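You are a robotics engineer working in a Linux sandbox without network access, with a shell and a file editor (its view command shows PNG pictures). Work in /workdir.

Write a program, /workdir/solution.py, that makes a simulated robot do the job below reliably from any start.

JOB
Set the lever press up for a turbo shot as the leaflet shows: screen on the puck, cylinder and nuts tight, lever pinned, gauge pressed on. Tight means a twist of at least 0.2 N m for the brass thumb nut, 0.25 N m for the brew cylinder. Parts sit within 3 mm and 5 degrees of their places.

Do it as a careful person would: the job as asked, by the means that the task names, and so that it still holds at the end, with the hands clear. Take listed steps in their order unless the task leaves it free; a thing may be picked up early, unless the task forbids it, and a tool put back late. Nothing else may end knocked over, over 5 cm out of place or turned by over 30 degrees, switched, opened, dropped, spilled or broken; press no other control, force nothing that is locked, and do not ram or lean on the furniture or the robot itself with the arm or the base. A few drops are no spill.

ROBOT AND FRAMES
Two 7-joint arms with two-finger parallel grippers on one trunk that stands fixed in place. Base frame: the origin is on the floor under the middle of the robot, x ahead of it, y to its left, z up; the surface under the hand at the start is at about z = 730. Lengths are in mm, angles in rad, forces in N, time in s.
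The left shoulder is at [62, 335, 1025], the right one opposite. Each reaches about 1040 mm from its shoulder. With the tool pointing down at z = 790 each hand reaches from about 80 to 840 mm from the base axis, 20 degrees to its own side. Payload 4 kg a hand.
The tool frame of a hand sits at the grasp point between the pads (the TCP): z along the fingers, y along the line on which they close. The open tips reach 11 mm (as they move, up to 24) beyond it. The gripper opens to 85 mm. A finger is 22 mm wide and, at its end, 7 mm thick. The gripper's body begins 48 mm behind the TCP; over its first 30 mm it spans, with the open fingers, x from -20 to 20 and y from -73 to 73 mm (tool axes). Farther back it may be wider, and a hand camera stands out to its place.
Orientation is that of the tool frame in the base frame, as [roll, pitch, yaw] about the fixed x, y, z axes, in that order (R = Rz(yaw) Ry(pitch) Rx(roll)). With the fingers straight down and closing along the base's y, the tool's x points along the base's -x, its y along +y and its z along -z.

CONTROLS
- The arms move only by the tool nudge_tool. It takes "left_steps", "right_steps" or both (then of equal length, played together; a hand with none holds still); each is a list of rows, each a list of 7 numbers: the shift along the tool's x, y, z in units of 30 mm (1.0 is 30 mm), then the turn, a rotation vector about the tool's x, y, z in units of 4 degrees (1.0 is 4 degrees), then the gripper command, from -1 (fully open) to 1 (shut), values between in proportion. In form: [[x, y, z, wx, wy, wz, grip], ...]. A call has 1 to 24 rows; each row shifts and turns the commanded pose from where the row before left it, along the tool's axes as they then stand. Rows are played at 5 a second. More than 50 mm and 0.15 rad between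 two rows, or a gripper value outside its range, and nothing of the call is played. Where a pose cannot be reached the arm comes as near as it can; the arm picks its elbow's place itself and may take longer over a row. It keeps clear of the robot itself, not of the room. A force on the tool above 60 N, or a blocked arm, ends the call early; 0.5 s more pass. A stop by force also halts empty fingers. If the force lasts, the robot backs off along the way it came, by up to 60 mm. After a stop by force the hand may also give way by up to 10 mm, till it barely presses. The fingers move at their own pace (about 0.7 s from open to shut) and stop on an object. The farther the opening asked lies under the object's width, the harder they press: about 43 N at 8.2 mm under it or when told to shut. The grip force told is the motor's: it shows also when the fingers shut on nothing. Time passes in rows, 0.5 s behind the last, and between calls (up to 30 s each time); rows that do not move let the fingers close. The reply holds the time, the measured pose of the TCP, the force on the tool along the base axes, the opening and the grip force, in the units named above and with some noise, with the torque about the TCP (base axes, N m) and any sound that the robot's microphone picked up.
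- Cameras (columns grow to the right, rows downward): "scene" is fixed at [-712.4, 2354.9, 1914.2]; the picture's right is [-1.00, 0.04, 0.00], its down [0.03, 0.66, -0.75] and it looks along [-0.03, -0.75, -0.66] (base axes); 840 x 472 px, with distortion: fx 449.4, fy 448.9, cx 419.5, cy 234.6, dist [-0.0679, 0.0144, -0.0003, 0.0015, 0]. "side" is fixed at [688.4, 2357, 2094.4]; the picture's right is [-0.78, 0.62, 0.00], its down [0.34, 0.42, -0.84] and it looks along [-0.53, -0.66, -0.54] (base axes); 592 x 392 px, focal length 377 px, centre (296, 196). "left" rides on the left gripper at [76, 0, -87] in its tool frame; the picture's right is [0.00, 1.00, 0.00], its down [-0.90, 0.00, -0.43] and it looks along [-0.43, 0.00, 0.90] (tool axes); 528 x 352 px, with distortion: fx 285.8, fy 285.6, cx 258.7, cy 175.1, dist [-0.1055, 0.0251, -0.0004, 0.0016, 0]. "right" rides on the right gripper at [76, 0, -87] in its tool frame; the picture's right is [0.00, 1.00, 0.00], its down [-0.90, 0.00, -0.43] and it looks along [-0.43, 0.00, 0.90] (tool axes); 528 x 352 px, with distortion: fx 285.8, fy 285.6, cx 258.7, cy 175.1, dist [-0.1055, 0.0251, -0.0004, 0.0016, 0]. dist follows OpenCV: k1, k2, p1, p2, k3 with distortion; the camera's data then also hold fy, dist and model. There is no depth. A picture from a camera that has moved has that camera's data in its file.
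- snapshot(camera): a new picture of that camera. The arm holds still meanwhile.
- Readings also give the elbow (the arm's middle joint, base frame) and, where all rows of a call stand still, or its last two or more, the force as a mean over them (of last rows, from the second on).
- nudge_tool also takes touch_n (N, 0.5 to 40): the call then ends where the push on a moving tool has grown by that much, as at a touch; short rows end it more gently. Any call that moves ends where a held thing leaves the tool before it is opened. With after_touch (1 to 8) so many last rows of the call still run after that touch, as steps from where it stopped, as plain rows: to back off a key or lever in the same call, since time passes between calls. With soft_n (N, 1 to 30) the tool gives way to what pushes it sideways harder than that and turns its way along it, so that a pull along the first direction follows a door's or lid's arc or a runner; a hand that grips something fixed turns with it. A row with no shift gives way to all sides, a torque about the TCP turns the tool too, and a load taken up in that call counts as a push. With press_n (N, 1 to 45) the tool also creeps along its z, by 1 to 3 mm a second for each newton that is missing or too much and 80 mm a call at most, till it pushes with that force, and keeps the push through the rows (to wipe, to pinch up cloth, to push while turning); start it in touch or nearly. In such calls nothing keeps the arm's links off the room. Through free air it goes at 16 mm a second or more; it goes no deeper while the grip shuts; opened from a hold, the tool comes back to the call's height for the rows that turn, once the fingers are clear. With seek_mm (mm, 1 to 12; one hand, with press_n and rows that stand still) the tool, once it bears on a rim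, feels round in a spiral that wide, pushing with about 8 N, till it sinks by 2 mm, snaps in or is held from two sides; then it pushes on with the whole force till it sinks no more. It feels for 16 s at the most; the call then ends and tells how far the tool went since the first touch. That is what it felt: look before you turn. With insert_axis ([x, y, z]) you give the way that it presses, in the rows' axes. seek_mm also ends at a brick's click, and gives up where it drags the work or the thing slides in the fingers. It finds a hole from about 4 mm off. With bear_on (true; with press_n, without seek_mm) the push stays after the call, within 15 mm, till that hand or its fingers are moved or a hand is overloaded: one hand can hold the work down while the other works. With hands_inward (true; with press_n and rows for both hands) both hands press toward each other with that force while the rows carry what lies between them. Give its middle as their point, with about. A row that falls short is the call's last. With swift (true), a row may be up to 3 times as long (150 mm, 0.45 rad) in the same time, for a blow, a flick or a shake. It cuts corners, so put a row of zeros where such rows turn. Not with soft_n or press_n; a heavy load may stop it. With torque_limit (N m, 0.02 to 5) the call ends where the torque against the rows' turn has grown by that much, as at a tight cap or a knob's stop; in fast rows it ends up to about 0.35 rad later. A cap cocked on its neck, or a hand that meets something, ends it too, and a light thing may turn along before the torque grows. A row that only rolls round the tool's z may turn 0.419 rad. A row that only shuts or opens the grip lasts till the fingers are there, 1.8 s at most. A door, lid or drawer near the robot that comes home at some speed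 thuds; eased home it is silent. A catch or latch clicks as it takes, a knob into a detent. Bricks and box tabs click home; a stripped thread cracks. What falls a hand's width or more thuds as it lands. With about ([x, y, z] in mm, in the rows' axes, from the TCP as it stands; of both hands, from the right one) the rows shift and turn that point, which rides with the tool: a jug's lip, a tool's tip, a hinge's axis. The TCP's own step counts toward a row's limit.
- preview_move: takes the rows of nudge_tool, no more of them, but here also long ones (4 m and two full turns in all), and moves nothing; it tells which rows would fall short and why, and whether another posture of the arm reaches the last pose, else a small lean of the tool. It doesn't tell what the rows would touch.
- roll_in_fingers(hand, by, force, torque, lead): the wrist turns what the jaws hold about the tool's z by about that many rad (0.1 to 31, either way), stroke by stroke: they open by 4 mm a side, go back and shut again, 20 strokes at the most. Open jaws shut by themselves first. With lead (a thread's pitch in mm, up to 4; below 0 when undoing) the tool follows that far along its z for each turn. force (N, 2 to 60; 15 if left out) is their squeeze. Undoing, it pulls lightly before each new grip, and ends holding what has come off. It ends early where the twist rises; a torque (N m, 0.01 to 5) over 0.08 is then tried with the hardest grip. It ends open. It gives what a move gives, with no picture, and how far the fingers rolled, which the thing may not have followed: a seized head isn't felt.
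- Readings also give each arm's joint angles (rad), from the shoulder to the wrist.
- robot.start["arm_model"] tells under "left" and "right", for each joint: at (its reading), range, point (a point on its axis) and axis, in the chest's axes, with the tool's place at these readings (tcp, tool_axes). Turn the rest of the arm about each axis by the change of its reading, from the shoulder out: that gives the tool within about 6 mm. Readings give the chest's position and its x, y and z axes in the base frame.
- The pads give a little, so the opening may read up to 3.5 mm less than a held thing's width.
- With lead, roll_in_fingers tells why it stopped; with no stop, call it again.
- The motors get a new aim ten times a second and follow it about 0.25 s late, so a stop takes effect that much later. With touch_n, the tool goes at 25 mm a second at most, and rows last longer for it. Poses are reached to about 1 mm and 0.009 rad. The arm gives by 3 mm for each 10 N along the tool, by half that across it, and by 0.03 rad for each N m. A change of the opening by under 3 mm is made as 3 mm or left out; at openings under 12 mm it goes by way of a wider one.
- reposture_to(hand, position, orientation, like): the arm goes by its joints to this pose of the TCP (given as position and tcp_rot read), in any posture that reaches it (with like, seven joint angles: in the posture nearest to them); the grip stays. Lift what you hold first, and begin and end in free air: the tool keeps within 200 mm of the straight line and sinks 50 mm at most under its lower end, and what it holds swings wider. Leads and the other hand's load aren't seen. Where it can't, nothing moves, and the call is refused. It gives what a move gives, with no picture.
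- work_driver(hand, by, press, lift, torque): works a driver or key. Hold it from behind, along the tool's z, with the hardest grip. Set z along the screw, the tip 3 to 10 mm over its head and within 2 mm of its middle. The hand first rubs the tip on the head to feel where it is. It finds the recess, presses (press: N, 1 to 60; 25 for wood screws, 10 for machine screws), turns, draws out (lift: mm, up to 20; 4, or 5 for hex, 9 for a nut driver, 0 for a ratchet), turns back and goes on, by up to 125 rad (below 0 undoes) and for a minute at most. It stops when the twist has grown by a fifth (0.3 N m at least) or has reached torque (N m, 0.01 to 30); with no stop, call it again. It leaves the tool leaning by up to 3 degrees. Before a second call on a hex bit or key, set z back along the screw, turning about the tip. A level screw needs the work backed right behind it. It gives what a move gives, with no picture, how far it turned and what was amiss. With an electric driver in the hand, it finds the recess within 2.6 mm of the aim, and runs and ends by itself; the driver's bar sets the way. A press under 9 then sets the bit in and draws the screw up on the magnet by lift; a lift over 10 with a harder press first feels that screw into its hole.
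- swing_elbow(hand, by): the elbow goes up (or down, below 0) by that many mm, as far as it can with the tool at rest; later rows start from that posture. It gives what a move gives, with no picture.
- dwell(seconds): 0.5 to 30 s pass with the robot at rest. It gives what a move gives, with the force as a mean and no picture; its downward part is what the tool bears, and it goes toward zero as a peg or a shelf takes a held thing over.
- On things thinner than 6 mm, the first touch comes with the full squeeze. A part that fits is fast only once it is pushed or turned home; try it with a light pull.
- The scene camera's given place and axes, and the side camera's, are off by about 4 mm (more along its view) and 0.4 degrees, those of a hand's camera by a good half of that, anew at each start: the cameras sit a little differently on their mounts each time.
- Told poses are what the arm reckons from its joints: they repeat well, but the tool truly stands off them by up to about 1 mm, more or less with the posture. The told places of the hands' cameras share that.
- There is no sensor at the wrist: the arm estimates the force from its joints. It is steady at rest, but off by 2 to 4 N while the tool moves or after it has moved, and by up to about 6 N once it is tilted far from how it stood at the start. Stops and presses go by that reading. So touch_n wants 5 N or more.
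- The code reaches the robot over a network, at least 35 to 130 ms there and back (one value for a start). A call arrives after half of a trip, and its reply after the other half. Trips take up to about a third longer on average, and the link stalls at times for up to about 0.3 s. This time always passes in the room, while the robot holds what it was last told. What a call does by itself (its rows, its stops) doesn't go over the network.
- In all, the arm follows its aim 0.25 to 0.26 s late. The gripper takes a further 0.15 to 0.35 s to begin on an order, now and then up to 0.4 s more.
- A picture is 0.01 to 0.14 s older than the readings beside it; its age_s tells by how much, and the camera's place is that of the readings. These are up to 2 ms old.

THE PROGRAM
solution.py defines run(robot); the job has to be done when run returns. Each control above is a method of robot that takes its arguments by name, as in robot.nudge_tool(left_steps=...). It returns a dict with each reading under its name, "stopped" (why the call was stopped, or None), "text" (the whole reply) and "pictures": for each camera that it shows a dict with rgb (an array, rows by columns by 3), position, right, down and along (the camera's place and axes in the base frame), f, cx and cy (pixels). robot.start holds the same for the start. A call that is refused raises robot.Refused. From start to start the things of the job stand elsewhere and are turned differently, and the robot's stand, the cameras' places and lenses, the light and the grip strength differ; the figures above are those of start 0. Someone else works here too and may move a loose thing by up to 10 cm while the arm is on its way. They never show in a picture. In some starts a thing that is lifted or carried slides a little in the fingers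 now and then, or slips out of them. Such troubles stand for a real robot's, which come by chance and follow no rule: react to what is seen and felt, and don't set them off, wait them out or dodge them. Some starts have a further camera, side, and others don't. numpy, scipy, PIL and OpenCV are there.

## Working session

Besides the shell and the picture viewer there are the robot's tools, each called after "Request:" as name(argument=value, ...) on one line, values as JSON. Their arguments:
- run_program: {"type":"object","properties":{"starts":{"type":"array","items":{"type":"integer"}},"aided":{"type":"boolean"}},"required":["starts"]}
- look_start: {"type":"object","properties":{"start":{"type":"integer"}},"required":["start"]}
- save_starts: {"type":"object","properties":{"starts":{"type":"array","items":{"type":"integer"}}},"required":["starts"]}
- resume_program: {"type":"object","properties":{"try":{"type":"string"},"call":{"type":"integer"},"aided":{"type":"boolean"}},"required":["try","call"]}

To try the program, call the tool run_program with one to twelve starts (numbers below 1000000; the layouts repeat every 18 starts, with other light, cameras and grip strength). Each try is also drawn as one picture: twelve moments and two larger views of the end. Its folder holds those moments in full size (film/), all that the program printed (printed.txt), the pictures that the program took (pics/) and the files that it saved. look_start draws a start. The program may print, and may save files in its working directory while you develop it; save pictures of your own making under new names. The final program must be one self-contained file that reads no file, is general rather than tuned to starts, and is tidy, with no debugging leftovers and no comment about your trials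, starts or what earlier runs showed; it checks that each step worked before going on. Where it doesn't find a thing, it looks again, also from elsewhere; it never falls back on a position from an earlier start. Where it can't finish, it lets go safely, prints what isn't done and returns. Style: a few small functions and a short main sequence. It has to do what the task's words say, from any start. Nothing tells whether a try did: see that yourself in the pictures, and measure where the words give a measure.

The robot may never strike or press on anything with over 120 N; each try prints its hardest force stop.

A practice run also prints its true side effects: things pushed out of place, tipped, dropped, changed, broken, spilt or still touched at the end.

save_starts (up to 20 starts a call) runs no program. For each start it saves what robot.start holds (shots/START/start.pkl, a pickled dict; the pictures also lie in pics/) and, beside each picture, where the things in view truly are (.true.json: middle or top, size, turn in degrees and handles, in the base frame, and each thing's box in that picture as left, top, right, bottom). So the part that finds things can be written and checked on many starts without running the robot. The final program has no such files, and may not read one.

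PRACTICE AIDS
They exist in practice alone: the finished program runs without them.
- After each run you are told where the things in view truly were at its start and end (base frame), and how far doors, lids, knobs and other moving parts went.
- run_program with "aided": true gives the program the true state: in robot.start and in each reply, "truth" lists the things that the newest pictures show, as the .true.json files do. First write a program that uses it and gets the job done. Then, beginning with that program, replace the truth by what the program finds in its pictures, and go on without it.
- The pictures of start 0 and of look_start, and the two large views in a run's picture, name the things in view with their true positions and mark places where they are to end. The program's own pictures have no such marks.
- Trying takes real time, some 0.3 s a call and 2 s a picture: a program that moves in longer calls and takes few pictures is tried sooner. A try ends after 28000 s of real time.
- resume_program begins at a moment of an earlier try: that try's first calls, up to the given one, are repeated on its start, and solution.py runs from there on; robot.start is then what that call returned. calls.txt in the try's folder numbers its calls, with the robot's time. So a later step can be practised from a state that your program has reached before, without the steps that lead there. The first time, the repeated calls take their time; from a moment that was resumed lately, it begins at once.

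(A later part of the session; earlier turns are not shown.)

```bash
cd /workdir && cat src/i_look.py src/j_moves.py
```

```text
# ---------------------------------------------------------------- looking around

def look(hand):
    return View(hand, hand.robot.snapshot(camera=hand.side)["pictures"][hand.side])


def calibrate(hand, views):
    """Finds the board's colour in a hand's pictures and, from where its open fingers show, how its camera sits."""
    views = [copy.copy(view) for view in views if view.hand is hand]
    tones = np.vstack([view.tones[::3, ::3].reshape(-1, 3) for view in views])
    tones = tones[tones[:, 0] > np.median(tones[:, 0]) - 0.5]
    warmth = tones[:, 1] + tones[:, 2]
    hand.wood = commonest(tones, np.median(tones[warmth > np.percentile(warmth, 75)], axis=0), (0.35, 0.05, 0.07))
    for view in views:
        view.tool, view.gripper = np.eye(4), []
    pads = Part("pads", np.eye(4))
    shifts = np.mgrid[-8:8.1:0.5, -8:8.1:0.5, -16:16.1:1].reshape(3, -1).T
    moves = motions(MOUNT, np.c_[shifts, 0 * shifts])
    merits = np.concatenate([likeness([pads], views, moves=some, blur=1) for some in np.array_split(moves, 20)])
    pads.pose = moves[merits.argmax()]
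    fit_edges([pads], views, MOUNT, [1.2, 1.2, 2.6, 0.13, 0.13, 0.13], step=np.r_[shifts[merits.argmax()], 0, 0, 0])
    hand.mount = inv(pads.pose) @ MOUNT


def look_down(cell, spots):
    """Pictures from high above these spots, each by the empty hand that gets there best."""
    hands, views = cell.empty_hands(), []
    overhead = [at(max(x, 270), y, 1110) @ rz(-90) @ rx(180) @ inv(MOUNT) for x, y in spots]
    for hand in hands:
        hand.width = 85
        for pose in overhead:
            if hand is max(hands, key=lambda hand: hand.sign * pose[1, 3]):
                pose = next((pose for pose in (raised(pose, mm) for mm in (0, 50, 100))
                             if hand.ease(pose) > 0 and cell.clearance(hand, [pose]) > 20), None)
                if pose is not None:
                    cell.travel(hand, pose)
                    views.append(look(hand))
        cell.park(hand)
    return views


def scan_around(views, x, y, reach):
    """A scan of the stretch around a place, where a part may also lie on the press or on another part."""
    return Scan(views, (x - reach, y - reach), (x + reach, y + reach), (TABLE_Z, *BOARD_Z + np.array([0, 9, 24, 39])))


def look_around(cell, x, y):
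    return scan_around(look_down(cell, [(x - 70, y - 70), (x - 70, y + 70), (x + 50, y)]), x, y, 240)


def survey(cell, shift=(0, 0)):
    """Looks over the whole table and finds the loose parts anew, but for those that are known for certain."""
    spots = [(x, y * side) for side in SIDES for y, xs in ((390, (290, 455, 620)), (130, (620, 455, 290))) for x in xs]
    views = look_down(cell, np.add(spots, shift))
    for hand in cell.hands:
        if hand.wood is None:
            calibrate(hand, views)
    for part in cell.loose():
        if not part.studied:
            part.lose()
    find(Scan(views, (150, -660), (900, 660)), cell.parts, cell.parts)


def study(cell, part):
    """Looks closely at a part from several sides, to make sure that it is there and how it lies."""
    point, views = part.frame[:3, 3], []
    for hand in sorted(cell.empty_hands(), key=lambda hand: -hand.sign * point[1]):
        hand.width = 85
        while len(views) < 3 and viewpoint(cell, hand, point, AROUND[::2], (58, 70), 190 + part.size / 3, views):
            views.append(look(hand))
        cell.park(hand)
    if views:
        merit, pose = identify(scan_around(views, *point[:2], 90 + part.size / 2), part.kind, cell.things(part))
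        part.pose = pose if merit > 0.8 * SURE[part.kind] else None
    part.studied = part.pose is not None
    return part.studied


def follow_hints(cell, part):
    """Studies the places where the last search saw something like the part; returns whether it is there."""
    places = []
    for part.pose in part.hints:
        if len(places) < 3 and all(gap(place, part.frame)[0] > 60 for place in places):
            places.append(part.frame)
            if study(cell, part):
                return True
    part.pose = None
    return False


def locate(cell, part):
    """Looks for a lost part, by turns around where it was last seen and all over the table from new places."""
    part.searches += 1
    if part.last_seen is not None and part.searches % 2:
        find(look_around(cell, *part.last_seen), [part], cell.parts)
        if follow_hints(cell, part):
            return
    survey(cell, apply(rz(130 * part.searches), np.array([50, 0, 0]))[:2] * (part.searches > 1))
    if part.pose is None if part.kind in FIXTURES else not follow_hints(cell, part):
        raise Trouble(f"the {part.kind} is nowhere to be seen")


def locate_press(cell):
    base = cell["base"]
    old, scan = base.pose, look_around(cell, *base.pose[:2, 3])
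    base.pose = None
    find(scan, [base], [cell["board"]])
    cell.move_press(old if base.pose is None else base.pose)


def viewpoint(cell, hand, point, azimuths, elevations, distance, unlike=()):
    """Brings the hand to where its camera looks at a point from one of these directions, and not as these views do."""
    poses = [at(*point) @ rz(azimuth) @ ry(90 + elevation) @ rz(roll) @ at(z=-distance) @ inv(hand.mount)
             for azimuth in azimuths for elevation in elevations for roll in (90, -90)]
    for pose in sorted(poses, key=lambda pose: gap(hand.pose, pose)[1]):
        new = all(unit(point - view.camera[:3, 3]) @ (pose @ hand.mount)[:3, 2] < 0.85 for view in unlike)
        if new and hand.ease(pose) > 0.2 and cell.clearance(hand, [pose]) > 15:
            with contextlib.suppress(NoWay):
                cell.travel(hand, pose)
                return True
    return False


def refit_press(cell, views, point, mate=None):
    """Shifts the press to where the views show this point of it (base's frame), as its mate has it."""
    press, base = cell.press(), cell["base"]
    old = base.pose
    fit(press, views, base.pose @ at(z=point[2] / 2), [2, 2, 0.7, 0.15, 0.15, 0.7], cell.things(*press))
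    if likeness(press, views, cell.things(*press))[0] < PRESS_SEEN:
        cell.move_press(old)
        return False
    mate = mate or base
    if mate is not base:
        fit_edges([mate], views, mate.pose, [0.7, 0.7, 0.2, 0.01, 0.01, 0.2], cell.things(mate))
    level = rz(heading((mate if mate.kind == "bridge" else base).pose))
    x, y, _ = apply(mate.pose @ inv(mate.seat), point) - apply(level, point)
    cell.move_press(at(x, y, BOARD_Z) @ level)
    return True


def refit_load(cell, hand, views):
    """Measures how the held part lies in the fingers, in which it may have slid or tipped."""
    part, things = hand.load, cell.things(hand.load)
    pads, held = hand.pose @ at(z=tip(hand.grasp.width) - 6), part.pose
    fit_edges([part], views, pads, [0.6, 0.3, 0.4, 0.4, 0.7, 0.5], things)
    fits = [(likeness([part], views, things)[0] + SLIDE_SEEN, part.pose)]
    for slid in np.arange(0, max(part.top() - pads[2, 3], 1), 10):
        part.pose = raised(held, -slid)
        fit([part], views, pads, [3, 0.4, 4, 0.6, 5, 0.8], things)
        fits.append((likeness([part], views, things)[0], part.pose))
    part.pose = max(fits, key=lambda pair: pair[0])[1]
    if part.kind == "gauge":
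        read_needle(part, views)
    hand.hold = inv(hand.pose) @ part.pose


def misfit(cell, part, views, mm=1.5):
    """How well the views show a part of the press near its seat, how far off it (mm, degrees), and its pose."""
    seated, things = part.pose, cell.things(part)
    fit([part], views, part.frame, part.play(mm), things)
    found, merit, part.pose = part.pose, likeness([part], views, things)[0], seated
    return (merit, *gap(found @ at(*part.middle), part.frame), found)


def inspect(cell, hand, part):
    """Checks that a part sits in its seat, from several sides if in doubt; if it does not, it counts as loose."""
    views, enough = [], 0.6 * SURE[part.kind]
    while not views or len(views) < 3 and viewpoint(cell, hand, part.frame[:3, 3], AROUND[::2], (55, 70), 200, views):
        views.append(look(hand))
        refit_press(cell, views, (part.seat @ at(*part.middle))[:3, 3])
        merit, mm, degrees, found = near = misfit(cell, part, views)
        if merit > enough and mm < 2.8 and degrees < 4:
            return
    wide = misfit(cell, part, views, 6)
    merit, mm, degrees, found = wide if wide[0] > near[0] + 0.1 else near
    if merit < 0.7 * enough:
        part.lose()
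        raise Trouble(f"the {part.kind} is not in its seat")
    if mm > 4 or degrees > 6:
        part.seat, part.pose = None, found
        raise Trouble(f"the {part.kind} sits askew")


# ---------------------------------------------------------------- taking and putting

def examine(cell, hand, part, hover):
    """Looks at a loose part from beside and from the hovering pose, and corrects its pose."""
    before, centre = part.frame, at(*part.frame[:3, 3])
    sides = [raised(centre @ rz(turn) @ inv(centre) @ hover, 40) for turn in (70, -70, 35, -35)]
    sides = [pose for pose in sides if awkwardness(hand, [hover, pose]) and cell.clearance(hand, [pose]) > 15]
    views = []
    for pose in sides[:1] + [hover]:
        cell.travel(hand, pose)
        views.append(look(hand))
    merit = settle(part, views, cell.things(part), 2.5) / SURE[part.kind]
    if merit < 0.75 or merit < 0.96 and not part.studied:
        part.lose()
        raise Trouble(f"the {part.kind} is not as it was thought to lie")
    if part.kind == "gauge":
        read_needle(part, views)
    if gap(before, part.frame)[0] > 8 or gap(before, part.frame)[1] > 15:
        raise Trouble(f"the {part.kind} lies differently than it seemed")


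def approach(hand, goal):
    """Brings the open fingers from their hovering pose to the goal, unless they touch something first."""
    hand.slide(goal @ at(z=-HOVER))
    hand.follow([goal @ at(z=-back) for back in (*range(HOVER - 5, 10, -5), *range(10, -1, -2), 0)], touch_n=7)
    return gap(hand.pose, goal)[0] < 3


def back_off(hand, opening):
    hand.grip(opening)
    hand.slide(hand.aim @ at(z=-HOVER), 15)


def close_on(cell, part, plan):
    """Brings the open fingers around the part and shuts them; returns whether they hold it."""
    hand, grasp, goal = plan.hand, plan.grasp, plan.taken @ plan.grasp.pose
    hand.width = grasp.opening
    if gap(hand.pose, goal @ at(z=-HOVER))[0] > 15:
        cell.travel(hand, goal @ at(z=-HOVER))
    if not approach(hand, goal) or abs(hand.grip(0) - grasp.width) > 2.2:
        back_off(hand, grasp.opening)
        return False
    off = (inv(hand.pose) @ goal)[:3, 3]
    hand.load, hand.grasp, hand.hold = part, grasp, at(off[0], 0, off[2]) @ inv(grasp.pose)
    return True


def take(cell, part, plan):
    """Grips a part as planned and lifts it."""
    hand, grasp = plan.hand, plan.grasp
    way_round, hand.width = inv(part.pose) @ plan.taken, grasp.opening
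    part.misses += 1
    examine(cell, hand, part, plan.taken @ grasp.pose @ at(z=-HOVER))
    plan = plan._replace(taken=part.pose @ way_round)
    if cell.clearance(hand, [plan.taken @ grasp.pose], ignore=[part]) < -1:
        raise Trouble(f"there is no room to grip the {part.kind}")
    if not close_on(cell, part, plan):
        part.lose()
        raise Trouble(f"the fingers missed the {part.kind}")
    part.origin, part.misses, part.studied = plan.taken, 0, True
    hand.slide(raised(hand.aim, 40), 12)


def hand_over(cell, hand):
    """Turns the load over by passing it to the other hand; returns the hand that has it then."""
    other, part = cell.other(hand), hand.load
    poses = [at(430, 0, 1160) @ rx(90 * hand.sign) @ spin for spin in SPINS]
    cell.park(other)
    cell.travel(hand, max(poses, key=lambda pose: min(hand.ease(pose), 1) + (pose @ hand.hold)[2, 2] + pose[2, 0] / 4))
    refit_load(cell, hand, [look(hand)])
    plan = not other.load and improvise(cell, part)
    if plan and close_on(cell, part, plan):
        release(hand)
        hand, other = other, hand
    cell.park(other)
    return hand


def advance(hand, place, entry, way=DOWNWARD, beyond=4):
    """Moves the load on until it touches, slowly where it may meet a rim or its seat; returns what is left to go."""
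    goal, backs = place @ inv(hand.hold), [entry + 7]
    while backs[-1] > -beyond:
        backs.append(max(backs[-1] - (5 if 12 < backs[-1] < entry - 5 else 2), -beyond))
    poses = [at(*-way * back) @ goal for back in backs]
    if not hand.slide(poses[0], 5, touch_n=7):
        hand.follow(poses, touch_n=6)
    return (place - hand.load.pose)[:3, 3] @ way


def feel_in(hand, place, fitting, way=DOWNWARD):
    """Brings the load into its seat, feeling for the way in where it meets a rim; draws back if that fails."""
    left = advance(hand, place, fitting.entry, way, 6)
    for _ in range(3):
        if left > fitting.slack:
            hand.press(way, 8, seek_mm=4)
            left, before = (place - hand.load.pose)[:3, 3] @ way, left
            if left > before - 1.5:
                break
    if -4 < left < max(fitting.slack, 3):
        return True
    out = at(*-way * (fitting.entry + 20 - left)) @ hand.aim
    caught_in_thread = hand.load.kind in THREADS and hand.slide(out, 4, touch_n=10)
    if not caught_in_thread:
        hand.slide(out, 10)
    return bool(caught_in_thread)


def release(hand):
    part, hand.load = hand.load, None
    back_off(hand, hand.grasp.opening)
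    return part


def set_down(cell, hand, suits=lambda: True):
    """Puts the load down at a free place, if possible at one that suits what is to come."""
    part, (places, others) = hand.load, itertools.tee(itertools.islice(free_places(cell, hand), 400))

    def suited(place):
        part.pose = place
        return suits()

    for place in [*itertools.islice(filter(suited, places), 1), *itertools.islice(others, 0, 30, 6), part.origin]:
        with contextlib.suppress(NoWay):
            hand.track_load()
            cell.travel(hand, raised(place, 35) @ inv(hand.hold))
            refit_load(cell, hand, [look(hand)])
            advance(hand, place, 3)
            release(hand).pose = place
            break
    else:
        raise NoWay(f"there is no way to put down the {part.kind}")
    cell.park(hand)
    if part.leans:
        part.lose()


def move(cell, part, suits=lambda: True):
    """Takes a part however it lies and puts it down upright, or more nearly so."""
    lifted = alike(part, raised(part.pose, 40))
    plan = part.misses < 3 and choose(cell, part, lifted, cell.empty_hands(), GRASPS[part.kind])
    plan = plan if plan and plan.cost < 5 else improvise(cell, part) or plan
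    if not plan:
        part.lose()
        raise Trouble(f"no hand can take the {part.kind} as it lies")
    take(cell, part, plan)
    set_down(cell, hand_over(cell, plan.hand) if tilt(least_tilted(part, plan.grasp)) > 12 else plan.hand, suits)


def prepare(cell, part, runs, hands=None, styles=None):
    """A plan to bring a part through one of these runs; if there is none, it is first put somewhere handier."""
    hands, styles = hands or cell.hands, styles or GRASPS[part.kind]
    planned = functools.partial(choose, cell, part, runs, hands, styles)
    for _ in range(3):
        if part.pose is None:
            locate(cell, part)
        plan = part.misses < 3 and planned()
        if plan:
            return plan
        if all(best_run(cell, hand, part, grasp, runs)[1] is None for grasp in styles for hand in hands):
            raise NoWay(f"no hand gets to the place of the {part.kind}")
        move(cell, part, planned)
    raise Trouble(f"the {part.kind} does not lie handily yet")


def aim(cell, hand, seat, fitting):
    """Brings the load over its seat and measures both of them; returns the load's place."""
    base, point = cell["base"], np.array([*seat[:2, 3], fitting.height + fitting.entry])
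    for _ in range(2):
        over = raised(base.pose @ seat, fitting.entry + OVER_SEAT)
        cell.travel(hand, over @ inv(hand.hold))
        views = [look(hand)]
        refit_load(cell, hand, views)
        if refit_press(cell, views, point, cell[fitting.mate]):
            if gap(hand.load.pose, over)[1] > 20:
                cell.travel(hand, over @ inv(hand.hold))
            return base.pose @ seat
        cell.park(hand)
        locate_press(cell)
    raise Trouble("the press is not where it was")


def insert(cell, hand, seat, fitting):
    """Puts the load into its seat. A nut takes the thread only one way up, so it is turned over if it does not."""
    kind = hand.load.kind
    if not any(feel_in(hand, aim(cell, hand, seat, fitting), fitting) for _ in range(3)):
        if kind == "nut":
            set_down(cell, hand_over(cell, hand))
        raise Trouble(f"the {kind} does not go into its seat")


# ---------------------------------------------------------------- screwing

def widest_stroke(cell, hand, part, grasp):
    """The widest turn about the part's axis that the open hand can make: its merit, its size and its first pose."""
    poses = [part.pose @ grasp.pose @ rz(angle) for angle in range(0, 360, 8)]
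    free = [hand.ease(pose) > 0.2 and cell.clearance(hand, [pose], grasp.opening, [part], 3) > 2.5 for pose in poses]
    count, first = max((((free * 2)[i:] + [False]).index(False), i) for i in range(len(poses)))
    spare = max(count - 26, 0)
    sweep, start = 8 * (count - spare - 1), poses[(first + spare // 2) % len(poses)]
    return sweep + 30 * min(hand.ease(start @ rz(sweep / 2)), 2), sweep, start


def roll(hand, degrees, **options):
    """Turns the tool about its own axis; returns how far it got and whether it was stopped."""
    start = hand.aim
    stopped = hand.follow(rolls(start, degrees), **options)
    return (heading(start) - heading(hand.pose) - degrees / 2 + 180) % 360 - 180 + degrees / 2, stopped


def regrip(hand, grasp, degrees):
    """Opens, turns back, shuts again and bears down a little."""
    poses = [hand.aim, raised(hand.aim, 1), *rolls(raised(hand.aim, 1), -degrees)]
    hand.follow(poses + [poses[-1], raised(poses[-1], -1)], [grasp.opening] * len(poses) + [0, 0])
    return abs(hand["opening"] - grasp.width) < 3


def twist(hand, most, torque):
    """Turns on in small steps till the twist reads over this torque; returns how far that was, and whether it does."""
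    twists = []
    for _ in range(int(most // 3)):
        roll(hand, 3)
        twists.append(hand["ft_torque"][2])
        if len(twists) >= 4 and np.mean(twists[-4:]) > torque + 0.2 * (len(twists) < 6):
            return 3 * len(twists), True
    return 3 * len(twists), False


def screw(hand, thread, grasp, sweep):
    """Turns the part between the open fingers, stroke by stroke; returns whether it came tight."""
    idle, total, angle, stopped, tight_at = [], 0, 0, None, -np.inf
    while total < 360 * (thread.turns + 2) and regrip(hand, grasp, angle):
        idle.append(hand["ft_torque"][2])
        if stopped:
            (angle, tight), stopped = twist(hand, min(sweep, 45), np.mean(idle) + thread.torque + 0.06), None
            if tight and (total > 360 * thread.turns - 30 or total < tight_at + 100):
                roll(hand, -thread.play)
                return True
            tight_at = total if tight else tight_at
        else:
            angle, stopped = roll(hand, sweep, torque_limit=0.3)
        total += max(angle, 20)
    return False


def tighten(cell, part, thread):
    """Screws a part home that stands on its thread; returns the hand that did it."""
    grasp, base = thread.grasp, cell["base"]
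    (_, sweep, start), hand = max(((widest_stroke(cell, hand, part, grasp), hand) for hand in cell.hands),
                                  key=lambda pair: pair[0][0])
    if sweep < 24:
        raise NoWay(f"there is no room to turn the {part.kind}")
    start, hand.width = inv(base.pose) @ start, grasp.opening
    cell.travel(hand, base.pose @ start @ at(z=-HOVER))
    refit_press(cell, [look(hand)], (inv(base.pose) @ part.frame)[:3, 3])
    tight = approach(hand, base.pose @ start) and screw(hand, thread, grasp, sweep)
    back_off(hand, grasp.opening)
    if not tight:
        raise Trouble(f"the {part.kind} does not come tight")
    return hand


# ---------------------------------------------------------------- lever and pin, with both hands

HINGE, BESIDE_POST, PIN_HOME, DROOP = at(POST_X, 0, 240), at(20), at(y=-4), ry(1.5)


def room_between(hand, pose, other, other_pose):
    """Roughly the room between the two hands and between their arms."""
    points = apply(inv(pose) @ other_pose, other.points(30))
    arms = nearest(hand.bones(pose), other.bones(other_pose)) - 120
    return min(distance(WRIST + fingers(36), points).min(), arms)


def plan_hinge(cell):
    """For lever and pin each the run of poses, the hand and the grasp, so that both hands have room at the hinge."""
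    lever, pin, hinge = cell["lever"], cell["pin"], cell["base"].pose @ HINGE
    lever_run, options = [raised(hinge, 1), raised(hinge @ BESIDE_POST, 60)], []
    pin_runs = alike(pin, hinge @ PIN_HOME, hinge @ at(y=-50))

    def cost(part, hand, grasp, run):
        taking = best_run(cell, hand, part, grasp, alike(part, part.pose), 4)[0]
        return grasp.cost + taking + best_run(cell, hand, part, grasp, [run])[0]

    for hand in cell.hands:
        other = cell.other(hand)
        levers = [(cost(lever, hand, grasp, lever_run), grasp) for grasp in GRASPS["lever"]]
        pins = [(cost(pin, other, grasp, run), grasp, run) for grasp in GRASPS["pin"] for run in pin_runs
                if tilt(run[0] @ grasp.pose @ DOWN) < 62]
        for (first, grasp), (second, pin_grasp, run) in itertools.product(levers, pins):
            if first + second < np.inf:
                room = room_between(hand, hinge @ grasp.pose, other, run[0] @ pin_grasp.pose)
                if room > 8:
                    options.append((first + second + max(45 - room, 0) / 12,
                                    ([lever_run], [hand], [grasp]), ([run], [other], [pin_grasp])))
    if not options:
        raise NoWay("the hands have no room together at the hinge")
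    return min(options, key=lambda option: option[0])[1:]


def slip_on(hand, beside, entry):
    """Lowers the lever's fork over the piston's stem beside the post, and feels it onto the post."""
    beside = raised(beside, 1)
    if advance(hand, beside, entry, beyond=0) > 4:
        raise Trouble("the lever does not go over the piston's stem")
    for aside in (0, -1.5, 1.5, -3, 3):
        if advance(hand, beside @ inv(BESIDE_POST) @ at(y=aside), 13, -beside[:3, 0], 0) < 4:
            return
    raise Trouble("the lever does not go onto the post")


def hinge_offset(cell, views):
    """Where the views show the post's hole, and the lever's pose relative to that."""
    base, bridge, lever = cell["base"], cell["bridge"], cell["lever"]
    if not refit_press(cell, views, HINGE[:3, 3], bridge):
        raise Trouble("the hinge cannot be seen")
    fit([bridge], views, base.pose @ HINGE, [0.7, 0.3, 1, 0.1, 0.2, 0.1], cell.things(bridge))
    hole = bridge.pose @ inv(bridge.seat) @ HINGE
    fit([lever], views, hole @ at(x=40), [2, 0.4, 2, 0.3, 2, 0.3], cell.things(lever))
    cell.move_press(base.pose)
    if likeness([lever], views, cell.things(lever))[0] < 0.5 * SURE["lever"]:
        raise Trouble("the lever does not lie level at the hinge")
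    return hole, inv(hole) @ lever.pose


def align_lever(cell, holder, viewer):
    """Shifts the lever till the other hand's camera shows its hole before the post's; returns that hole's pose."""
    hinge = cell["base"].pose @ HINGE
    back = heading(hinge) + 90
    beside = apply(hinge, np.array([-45, 0, 0]))
    if not viewpoint(cell, viewer, beside, [back, back - 20, back - 35, back + 15], [20, 30, 40, 50], 170):
        return hinge
    for _ in range(4):
        hole, off = hinge_offset(cell, [look(viewer)])
        if np.hypot(off[0, 3], off[2, 3]) < 0.5:
            break
        off = at(off[0, 3], 0, off[2, 3]) @ spun([0, rotvec(off)[1], 0])
        holder.follow(line(holder.aim, hole @ inv(off) @ inv(hole) @ holder.aim, 2))
    return hole
```

```bash
cd /workdir && cat src/a_base.py src/c_parts.py src/d_hand.py
```

```text
import collections
import contextlib
import copy
import functools
import itertools

import cv2
import numpy as np
from scipy.spatial.transform import Rotation


# ---------------------------------------------------------------- poses (4 x 4, mm)

def at(x=0.0, y=0.0, z=0.0):
    pose = np.eye(4)
    pose[:3, 3] = x, y, z
    return pose


def spun(rotvec):
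    pose = np.eye(4)
    pose[:3, :3] = cv2.Rodrigues(np.asarray(rotvec, float))[0]
    return pose


def rx(deg):
    return spun([np.radians(deg), 0, 0])


def ry(deg):
    return spun([0, np.radians(deg), 0])


def rz(deg):
    return spun([0, 0, np.radians(deg)])


def inv(pose):
    return np.linalg.inv(pose)


def apply(pose, points):
    return points @ pose[:3, :3].T + pose[:3, 3]


def unit(v):
    return v / np.maximum(np.linalg.norm(v, axis=-1, keepdims=True), 1e-9)


def nearest(points, others):
    return np.linalg.norm(points[:, None] - others, axis=2).min()


def rotvec(pose):
    return Rotation.from_matrix(pose[:3, :3]).as_rotvec()


def gap(a, b):
    """Distance (mm) and angle (degrees) between two poses."""
    return np.linalg.norm(a[:3, 3] - b[:3, 3]), np.degrees(np.linalg.norm(rotvec(inv(a) @ b)))


def between(a, b, share):
    pose = a @ spun(rotvec(inv(a) @ b) * share)
    pose[:3, 3] = a[:3, 3] + share * (b[:3, 3] - a[:3, 3])
    return pose


def raised(pose, mm):
    return at(z=mm) @ pose


def heading(pose):
    return np.degrees(np.arctan2(pose[1, 0], pose[0, 0]))


def tilt(pose):
    return np.degrees(np.arccos(np.clip(pose[2, 2], -1, 1)))


# ---------------------------------------------------------------- the parts
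# Every part's frame has x to the right, y to the back and z up, as it sits in the finished press.

ALONG_X, ALONG_Y = ry(90), rx(-90)
SIDES = (-1, 1)
ROD_X, ROD_TOP, POST_X, HINGE_Z, NEEDLE = 100, 163, -54, 106, 220
TULIP = (0, 16.5), (16, 27.4), (29, 27), (48, 22.3), (61.7, 24.1)

SHAPES = {
    "base": [block("black", (-120, 120), (-78.5, 61.5), (7, 24), 12)]
    + [disc("steel", 3.7, 24, ROD_TOP, at(ROD_X * k), edges="sh") for k in SIDES],
    "scale": [block("steel", (-28.8, 28.8), (-50, 50), (0, 13.4), 7.2),
              block("grey", (-26.8, 26.8), (-22.6, 47), (13.4, 14.8), 5, edges="h"),
              block("black", (-25, 25), (-44, -28.2), (13.4, 13.9), edges="h")],
    "glass": [disc("glass", radius, lo, hi, taper=(upper - radius) / (hi - lo), edges=edges)
              for ((lo, radius), (hi, upper)), edges in zip(itertools.pairwise(TULIP), ("ls", "ls", "s", "sh"))],
    "pillar": [disc("walnut", 10.7, 0, 110, bore=4.5, edges="lshLH")],
    "bridge": [disc("red", 42.7, 0, 12, bore=31.25, edges="lshH"),
               block("red", (POST_X - 7.7, POST_X + 7.7), (-6.25, 6.25), (12, 101), edges="s"),
               disc("red", 7.3, -6.25, 6.25, at(POST_X, 0, HINGE_Z) @ ALONG_Y, bore=3.5, edges="lshLH")]
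    + [block("red", sorted((35 * k, 94 * k)), (-10.8, 10.8), (0, 12), edges="lh") for k in SIDES]
    + [disc("red", 11.9, 0, 12, at(ROD_X * k), bore=4.55, edges="lshH") for k in SIDES]
    + [block("red", sorted((6.7 * k, 12.9 * k)), (-41, -36), (12, 22.6), edges="sh") for k in SIDES],
    "nut": [disc("brass", 13.6, 0, 13.8, bore=4.1, edges="lshLH")],
    "portafilter": [disc("steel", 30.6, 0, 21, bore=27.6, edges="ls"), disc("steel", 34, 21, 25, bore=27.6),
                    disc("steel", 31.1, 25, 43.5, bore=27.7, edges="shH"),
                    block("steel", (-4.8, 4.8), (-55.5, -31), (26, 35.5), edges="lh"),
                    disc("black", 10.7, -106.5, -55.5, at(z=31.8) @ ALONG_Y),
                    disc("orange", 10.8, -140, -109, at(z=31.8) @ ALONG_Y)],
    "basket": [disc("steel", 26.6, 0, 22.7, bore=25.7, edges="ls"), disc("coffee", 25.6, 0.5, 18, edges=""),
               disc("steel", 29.8, 22.7, 23.6, bore=25.7, edges="hH")],
    "screen": [disc("grey", 24.6, 0, 1.6, edges="h")],
    "cylinder": [disc("steel", 34.6, 0, 11.4), disc("black", 28.6, 11.4, 56, bore=22.7, edges="lshH")],
    "piston": [disc("pale", 22.3, 0, 13.8), disc("steel", 8, 13.8, 52, edges="s"),
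               disc("steel", 15.1, 52, 60), disc("steel", 5.5, 60, 85.5, edges="sh")],
    "lever": [block("steel", (85, 99), (-11, 11), (-7, 7)), disc("walnut", 10.9, 99, 201, ALONG_X)]
    + [block("steel", (5, 85), sorted((7.4 * k, 11.1 * k)), (-6.8, 6.8), edges="lh") for k in SIDES]
    + [disc("steel", 7, *sorted((7.4 * k, 11.1 * k)), ALONG_Y, bore=3.5, edges="lshLH") for k in SIDES],
    "pin": [disc("brass", 7.9, -21, -7, ALONG_Y), disc("steel", 2.9, -7, 21, ALONG_Y, edges="sh")],
    "gauge": [disc("brass", 8.7, 0, 9, bore=5.6, edges="ls"), disc("steel", 19.6, 9, 20.5, edges="ls"),
              disc("pale", 18, 20.5, 22, edges="h")],
    "pads": [Wire((9.1, 42.4 * k, 9.9), (-10.2, 42.4 * k, 9.9), (-10.2, 42.4 * k, -24.5)) for k in SIDES]
    + [Wire(*((9.1, y * k, z) for y, z in ((45.4, 9.9), (45.4, -24.8), (50.7, -24.8), (50.7, 9.9), (42.4, 9.9))))
       for k in SIDES],
    "board": [block("wood", (-419.5, 419.5), (-159.5, 159.5), (-30, 0), 12, edges="h"),
              disc("rest", 4.8, 0, 7, at(372, 110), edges="h"), disc("rest", 12.5, 0, 11, at(365, -100), edges="")]
    + [Solid("rest", half, 0, 0, height, at(x, y), edges="h") for x, y, half, height in (
        (-353.5, 25.5, (5, 15), 8), (-208.5, 25.5, (5, 15), 8), (140, 122, (5, 15), 12), (295, 122, (5, 15), 9),
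        (60, -100.5, (8, 5.5), 12), (60, -126, (8, 6), 2), (175, -128, (8.5, 5.7), 22))],
    "leaflet": [Solid("paper", (216, 1), 0, 0, 90, rx(-31), edges="ls"),
                Solid("unseen", (222, 25), 0, 0, 320, rx(-31) @ at(0, 26), edges="")],
}
FIXTURES = ("board", "leaflet", "base")
AXES = {"glass": 2, "pillar": 2, "nut": 2, "basket": 2, "screen": 2, "cylinder": 2, "piston": 2, "gauge": 2, "pin": 1}


@functools.cache
def surface(kind, spacing):
    """Points of a part's surface, their normals and their paints."""
    skins = [(*solid.skin(spacing), solid.paint) for solid in SHAPES[kind] if solid.paint]
    return (np.vstack([np.zeros((0, 3))] + [points for points, _, _ in skins]),
            np.vstack([np.zeros((0, 3))] + [normals for _, normals, _ in skins]),
            np.array([paint for points, _, paint in skins for _ in points]))


class Part:
    def __init__(self, kind, pose=None):
        self.kind, self.pose, self.shape = kind, pose, SHAPES[kind]
        self.seat = self.origin = self.last_seen = self.over = None
        self.searches = self.misses = 0
        self.hints, self.studied = [], False
        self.solids = [solid for solid in self.shape if solid.paint]
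        self.points = surface(kind, 5)[0]
        self.box = self.points.min(axis=0, initial=0) - 3, self.points.max(axis=0, initial=0) + 3
        self.middle, self.size = np.mean(self.box, axis=0), np.linalg.norm(self.box[1] - self.box[0])

    @property
    def frame(self):
        """The part's axes, through its middle."""
        return self.pose @ at(*self.middle)

    @property
    def leans(self):
        return np.abs(self.pose[2, :3]).max() < np.cos(np.radians(12))

    def play(self, mm):
        """The shifts and turns along the part's axes that move its surface by about so much."""
        half = (self.box[1] - self.box[0]) / 2
        turns = np.degrees(1.3 * mm / np.sqrt(half @ half - half**2))
        if self.kind in AXES:
            turns[AXES[self.kind]] = 1e-3
        return np.r_[mm * np.where(half > 4 * np.median(half), 3, 1), turns]

    def lose(self):
        self.last_seen, self.pose, self.seat, self.studied = self.frame[:2, 3], None, None, False

    def fell_near(self, place):
        """Whether the part was lost over this place, and has not been looked for there."""
        over, self.over = self.over, None
        return over is not None and np.linalg.norm(over - place[:2, 3]) < 40

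    def top(self):
        return apply(self.pose, self.points)[:, 2].max()

    def foot(self, pose):
        """The height at which the part stands in this pose."""
        return pose[2, 3] if self.kind in FIXTURES else apply(pose, self.points)[:, 2].min()

    def clearance(self, points, enough):
        """The least distance of these points from the part, if that is under enough."""
        p = apply(inv(self.pose), points)
        p = p[((p > self.box[0] - enough) & (p < self.box[1] + enough)).all(axis=1)]
        return min(distance(self.solids, p).min(), enough) if len(p) else enough

    def hides(self, points, eye):
        way = eye - points
        to_middle = apply(self.pose, self.middle) - points
        share = ((to_middle * way).sum(axis=1) / (way * way).sum(axis=1)).clip(0, 1)
        near = np.linalg.norm(to_middle - share[:, None] * way, axis=1) < self.size / 2
        if near.any():
            local = inv(self.pose)
            near[near] = hidden(self.solids, apply(local, points[near]), apply(local, eye))
        return near

    def outline(self, eye):
        """Points of the part's edges as seen from eye, hidden or not, and the edges' directions."""
        points, tangents = zip(*(solid.outline(apply(inv(self.pose), eye)) for solid in self.shape))
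        return apply(self.pose, np.vstack(points)), np.vstack(tangents) @ self.pose[:3, :3].T

    def patches(self, eye):
        """Points that face the eye, and their paints; steel that mirrors the table is left out."""
        points, normals, paints = surface(self.kind, 3 if self.size < 80 else 5 if self.size < 500 else 10)
        points, normals = apply(self.pose, points), normals @ self.pose[:3, :3].T
        facing = (unit(eye - points) * normals).sum(axis=1) > 0.3
        facing &= (paints != "unseen") & ((paints != "steel") | (normals[:, 2] > 0.7))
        return points[facing], paints[facing]


# ---------------------------------------------------------------- the arms

DOWN, DOWNWARD = ry(180), np.array([0, 0, -1.0])
TABLE_Z = 730


class Trouble(Exception):
    """A step did not work out."""


class NoWay(Trouble):
    """A move could not be planned; nothing has moved."""


def tip(width):
    """How far the fingertips reach beyond the TCP."""
    return np.interp(width, [0, 15, 30, 45, 58, 72, 85], [23.9, 24.2, 23.5, 21.7, 19.2, 15.4, 10.6])


def fingers(width):
    end, y, solids = tip(width), width / 2, []
    for k in SIDES:
        solids += [block("hand", (-11, 11), sorted((k * y, k * (y + 7))), (end - 38, end)),
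                   block("hand", (-8, 8), sorted((k * (y + 7), k * (y + 14))), (end - 38, end - 4)),
                   block("hand", (-19.5, 19.5), sorted((k * (y + 2), k * (y + 31))), (end - 62, end - 35))]
    return solids


WRIST = [block("hand", (-21, 21), (-73, 73), (-95, -48)), disc("hand", 42, -150, -88),
         block("hand", (-59, -30), (-18, 18), (-124, -78)), block("hand", (30, 102), (-18, 18), (-138, -76)),
         block("hand", (33, 77), (-52, 52), (-164, -136)), disc("hand", 52, -350, -150)]
WRIST_POINTS = np.vstack([solid.skin(10 if solid.lo > -200 else 20)[0] for solid in WRIST])


@functools.cache
def finger_points(width):
    return np.vstack([solid.skin(5)[0] for solid in fingers(width)])


def hand_points(width):
    return np.vstack([finger_points(round(width * 2) / 2), WRIST_POINTS])


def signed_angle(a, b, axis):
    return np.arctan2(np.cross(a, b) @ axis, a @ b)


class Hand:
    """One arm: its readings, the pose it was last sent to, and what it holds."""

    def __init__(self, robot, side):
        self.robot, self.side, self.sign = robot, side, 1 if side == "left" else -1
        self.reading = robot.start
        model = robot.start["arm_model"][side]
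        joints = np.array(model["point"])
        self.shoulder = np.array([*joints[0, :2], joints[1, 2]]) + robot.start["chest position"]
        self.links = np.linalg.norm(np.diff([*joints[1::2], model["tcp"]], axis=0), axis=1)
        self.aim, self.width = self.pose, 85.0
        self.load = self.hold = self.grasp = None
        self.sounds = ""
        self.mount, self.wood = MOUNT, None
        self.home = at(420, 560 * self.sign, 1080) @ rz(180) @ DOWN
        self.neighbour = self.bones(self.home) * [1, -1, 1]

    def __getitem__(self, name):
        return np.array(self.reading[f"{self.side}_{name}"])

    @property
    def pose(self):
        pose = at(*self["position"])
        pose[:3, :3] = Rotation.from_euler("xyz", self["tcp_rot"]).as_matrix()
        return pose

    def points(self, width=None):
        """The hand's surface in the tool's frame: with its load, which may slide, or empty and opened to a width."""
        load = [apply(at(z=slid) @ self.hold, self.load.points) for slid in (0, 15) if self.load and width is None]
        width = max(float(self["opening"]), self.width) if width is None else width
        return np.vstack([hand_points(width), *load])

    def posture(self, pose):
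        """The wrist's distance from the shoulder, and the elbow-up joint angles for a tool pose."""
        upper, fore, last = self.links
        wrist = pose[:3, 3] - last * pose[:3, 2] - self.shoulder
        span = np.linalg.norm(wrist)
        d = np.clip(span, abs(upper - fore) + 1, upper + fore - 1)
        turn = np.arctan2(wrist[1], wrist[0])
        lift = np.arccos(wrist[2] / span) - np.arccos((upper**2 + d**2 - fore**2) / (2 * upper * d))
        bend = np.pi - np.arccos((upper**2 + fore**2 - d**2) / (2 * upper * fore))
        arm = spun([0, 0, turn]) @ spun([0, lift + bend, 0])
        hinge = unit(np.cross(arm[:3, 2], pose[:3, 2]))
        return span, np.array([-self.sign * turn, lift, 0, bend,
                               self.sign * signed_angle(arm[:3, 1], hinge, arm[:3, 2]),
                               np.arccos(np.clip(arm[:3, 2] @ pose[:3, 2], -1, 1)),
                               self.sign * signed_angle(-hinge, pose[:3, 1], pose[:3, 2])])

    def joints(self, q):
        """The frames of the elbow, the wrist and the tool at these joint angles."""
        upper, fore, last = self.links
        elbow = at(*self.shoulder) @ spun([0, 0, -self.sign * q[0]]) @ spun([0, q[1], 0]) @ at(z=upper)
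        wrist = elbow @ spun([0, q[3], 0]) @ at(z=fore) @ spun([0, 0, self.sign * q[4]]) @ spun([0, q[5], 0])
        return elbow, wrist, wrist @ spun([0, 0, self.sign * q[6] + np.pi]) @ at(z=last)

    def bones(self, pose):
        """Points along the arm, from the shoulder to near the gripper."""
        elbow, wrist, tool = self.joints(self.posture(pose)[1])
        corners = self.shoulder, elbow[:3, 3], wrist[:3, 3], (tool @ at(z=-200))[:3, 3]
        return np.vstack([np.linspace(a, b, 7) for a, b in itertools.pairwise(corners)])

    def ease(self, pose):
        """How comfortably the arm reaches a pose: 1 or more is easy, below 0 is out of reach."""
        span, q = self.posture(pose)
        wrist = pose[:3, 3] - np.outer([self.links[2], 200, 100], pose[:3, 2])
        return min((722 - span) / 40, (span - 246) / 30, (1.98 - q[5]) / 0.2, (q[5] - 0.08) / 0.15,
                   (2.95 - abs(q[6])) / 0.5, (2.2 - abs(q[4])) / 0.4, (2.4 - abs(q[0])) / 0.4,
                   (nearest(wrist, self.neighbour) - 140) / 60,
                   (wrist[0, 0] - 40 - 0.4 * max(-self.sign * wrist[0, 1] - 100, 0)) / 60)

    def call(self, control, **arguments):
        try:
            self.reading = getattr(self.robot, control)(**arguments)
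        except self.robot.Refused as refusal:
            self.aim = self.pose
            raise Trouble(f"the {self.side} arm refused a move ({refusal})") from None
        self.sounds += self.reading.get("heard") or ""
        return self.reading["stopped"]

    def track_load(self):
        self.load.pose = self.pose @ self.hold
        if self["opening"] < 3 or "left the tool" in (self.reading["stopped"] or ""):
            part, self.load = self.load, None
            part.over = part.pose[:2, 3]
            part.lose()
            raise Trouble(f"the {part.kind} slipped out of the fingers")

    def follow(self, poses, widths=None, **options):
        """Sends the tool through the poses, a row each; returns why it was stopped, or None."""
        steps = list(zip(poses, widths or [self.width] * len(poses)))
        for first in range(0, len(steps), 24):
            rows = []
            for pose, self.width in steps[first:first + 24]:
                step, self.aim = inv(self.aim) @ pose, pose
                row = [*step[:3, 3] / 30, *np.degrees(rotvec(step)) / 4, 1 - 2 * self.width / 85]
                rows.append(np.round(row, 6).tolist())
            stopped = self.call("nudge_tool", **{f"{self.side}_steps": rows}, **options)
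            led = stopped or "press_n" in options or gap(self.aim, self.pose)[0] > 12
            self.aim = between(self.aim, self.pose, 1 if led else 0.5)
            if self.load:
                self.track_load()
            if led:
                return stopped
        return None

    def slide(self, goal, pace=25, **options):
        return self.follow(line(self.aim, goal, pace), **options)

    def grip(self, width):
        self.follow([self.aim], [width])
        return float(self["opening"])

    def press(self, direction, force, **options):
        """Pushes along a direction of the base frame."""
        axis = self.aim[:3, :3].T @ direction
        return self.follow([self.aim] * 3, press_n=force, insert_axis=axis.tolist(), **options)

    def reposture(self, pose):
        self.call("reposture_to", hand=self.side, position=pose[:3, 3].tolist(),
                  orientation=Rotation.from_matrix(pose[:3, :3]).as_euler("xyz").tolist(),
                  like=self.posture(pose)[1].tolist())
        self.aim = self.pose

    def route(self, a, b, pace):
        """Poses from a to b: on the straight line if the arm can follow that, or else as its joints swing."""
        poses = line(a, b, pace)
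        angles = np.array([self.posture(pose)[1] for pose in [a] + poses])
        if (np.abs(np.diff(angles, axis=0)).max() < 0.5
                and min(map(self.ease, poses)) >= min(self.ease(a), self.ease(b), 0.3) - 0.02):
            return poses
        for count in itertools.count(len(poses), 2):
            poses = [a] + [self.joints(q)[2] for q in np.linspace(angles[0], angles[-1], count + 1)[1:-1]] + [b]
            if all(len(line(*pair, pace)) == 1 for pair in itertools.pairwise(poses)):
                return poses[1:]


def line(a, b, pace):
    """Poses from a to b, at most pace mm and 8 degrees apart."""
    count = int(max(np.divide(gap(a, b), (pace, 8)))) + 1
    return [between(a, b, (i + 1) / count) for i in range(count)]


def rolls(start, degrees):
    """Poses that turn the tool about its own axis."""
    count = int(abs(degrees) / 23) + 1
    return [start @ rz(degrees * (i + 1) / count) for i in range(count)]
```

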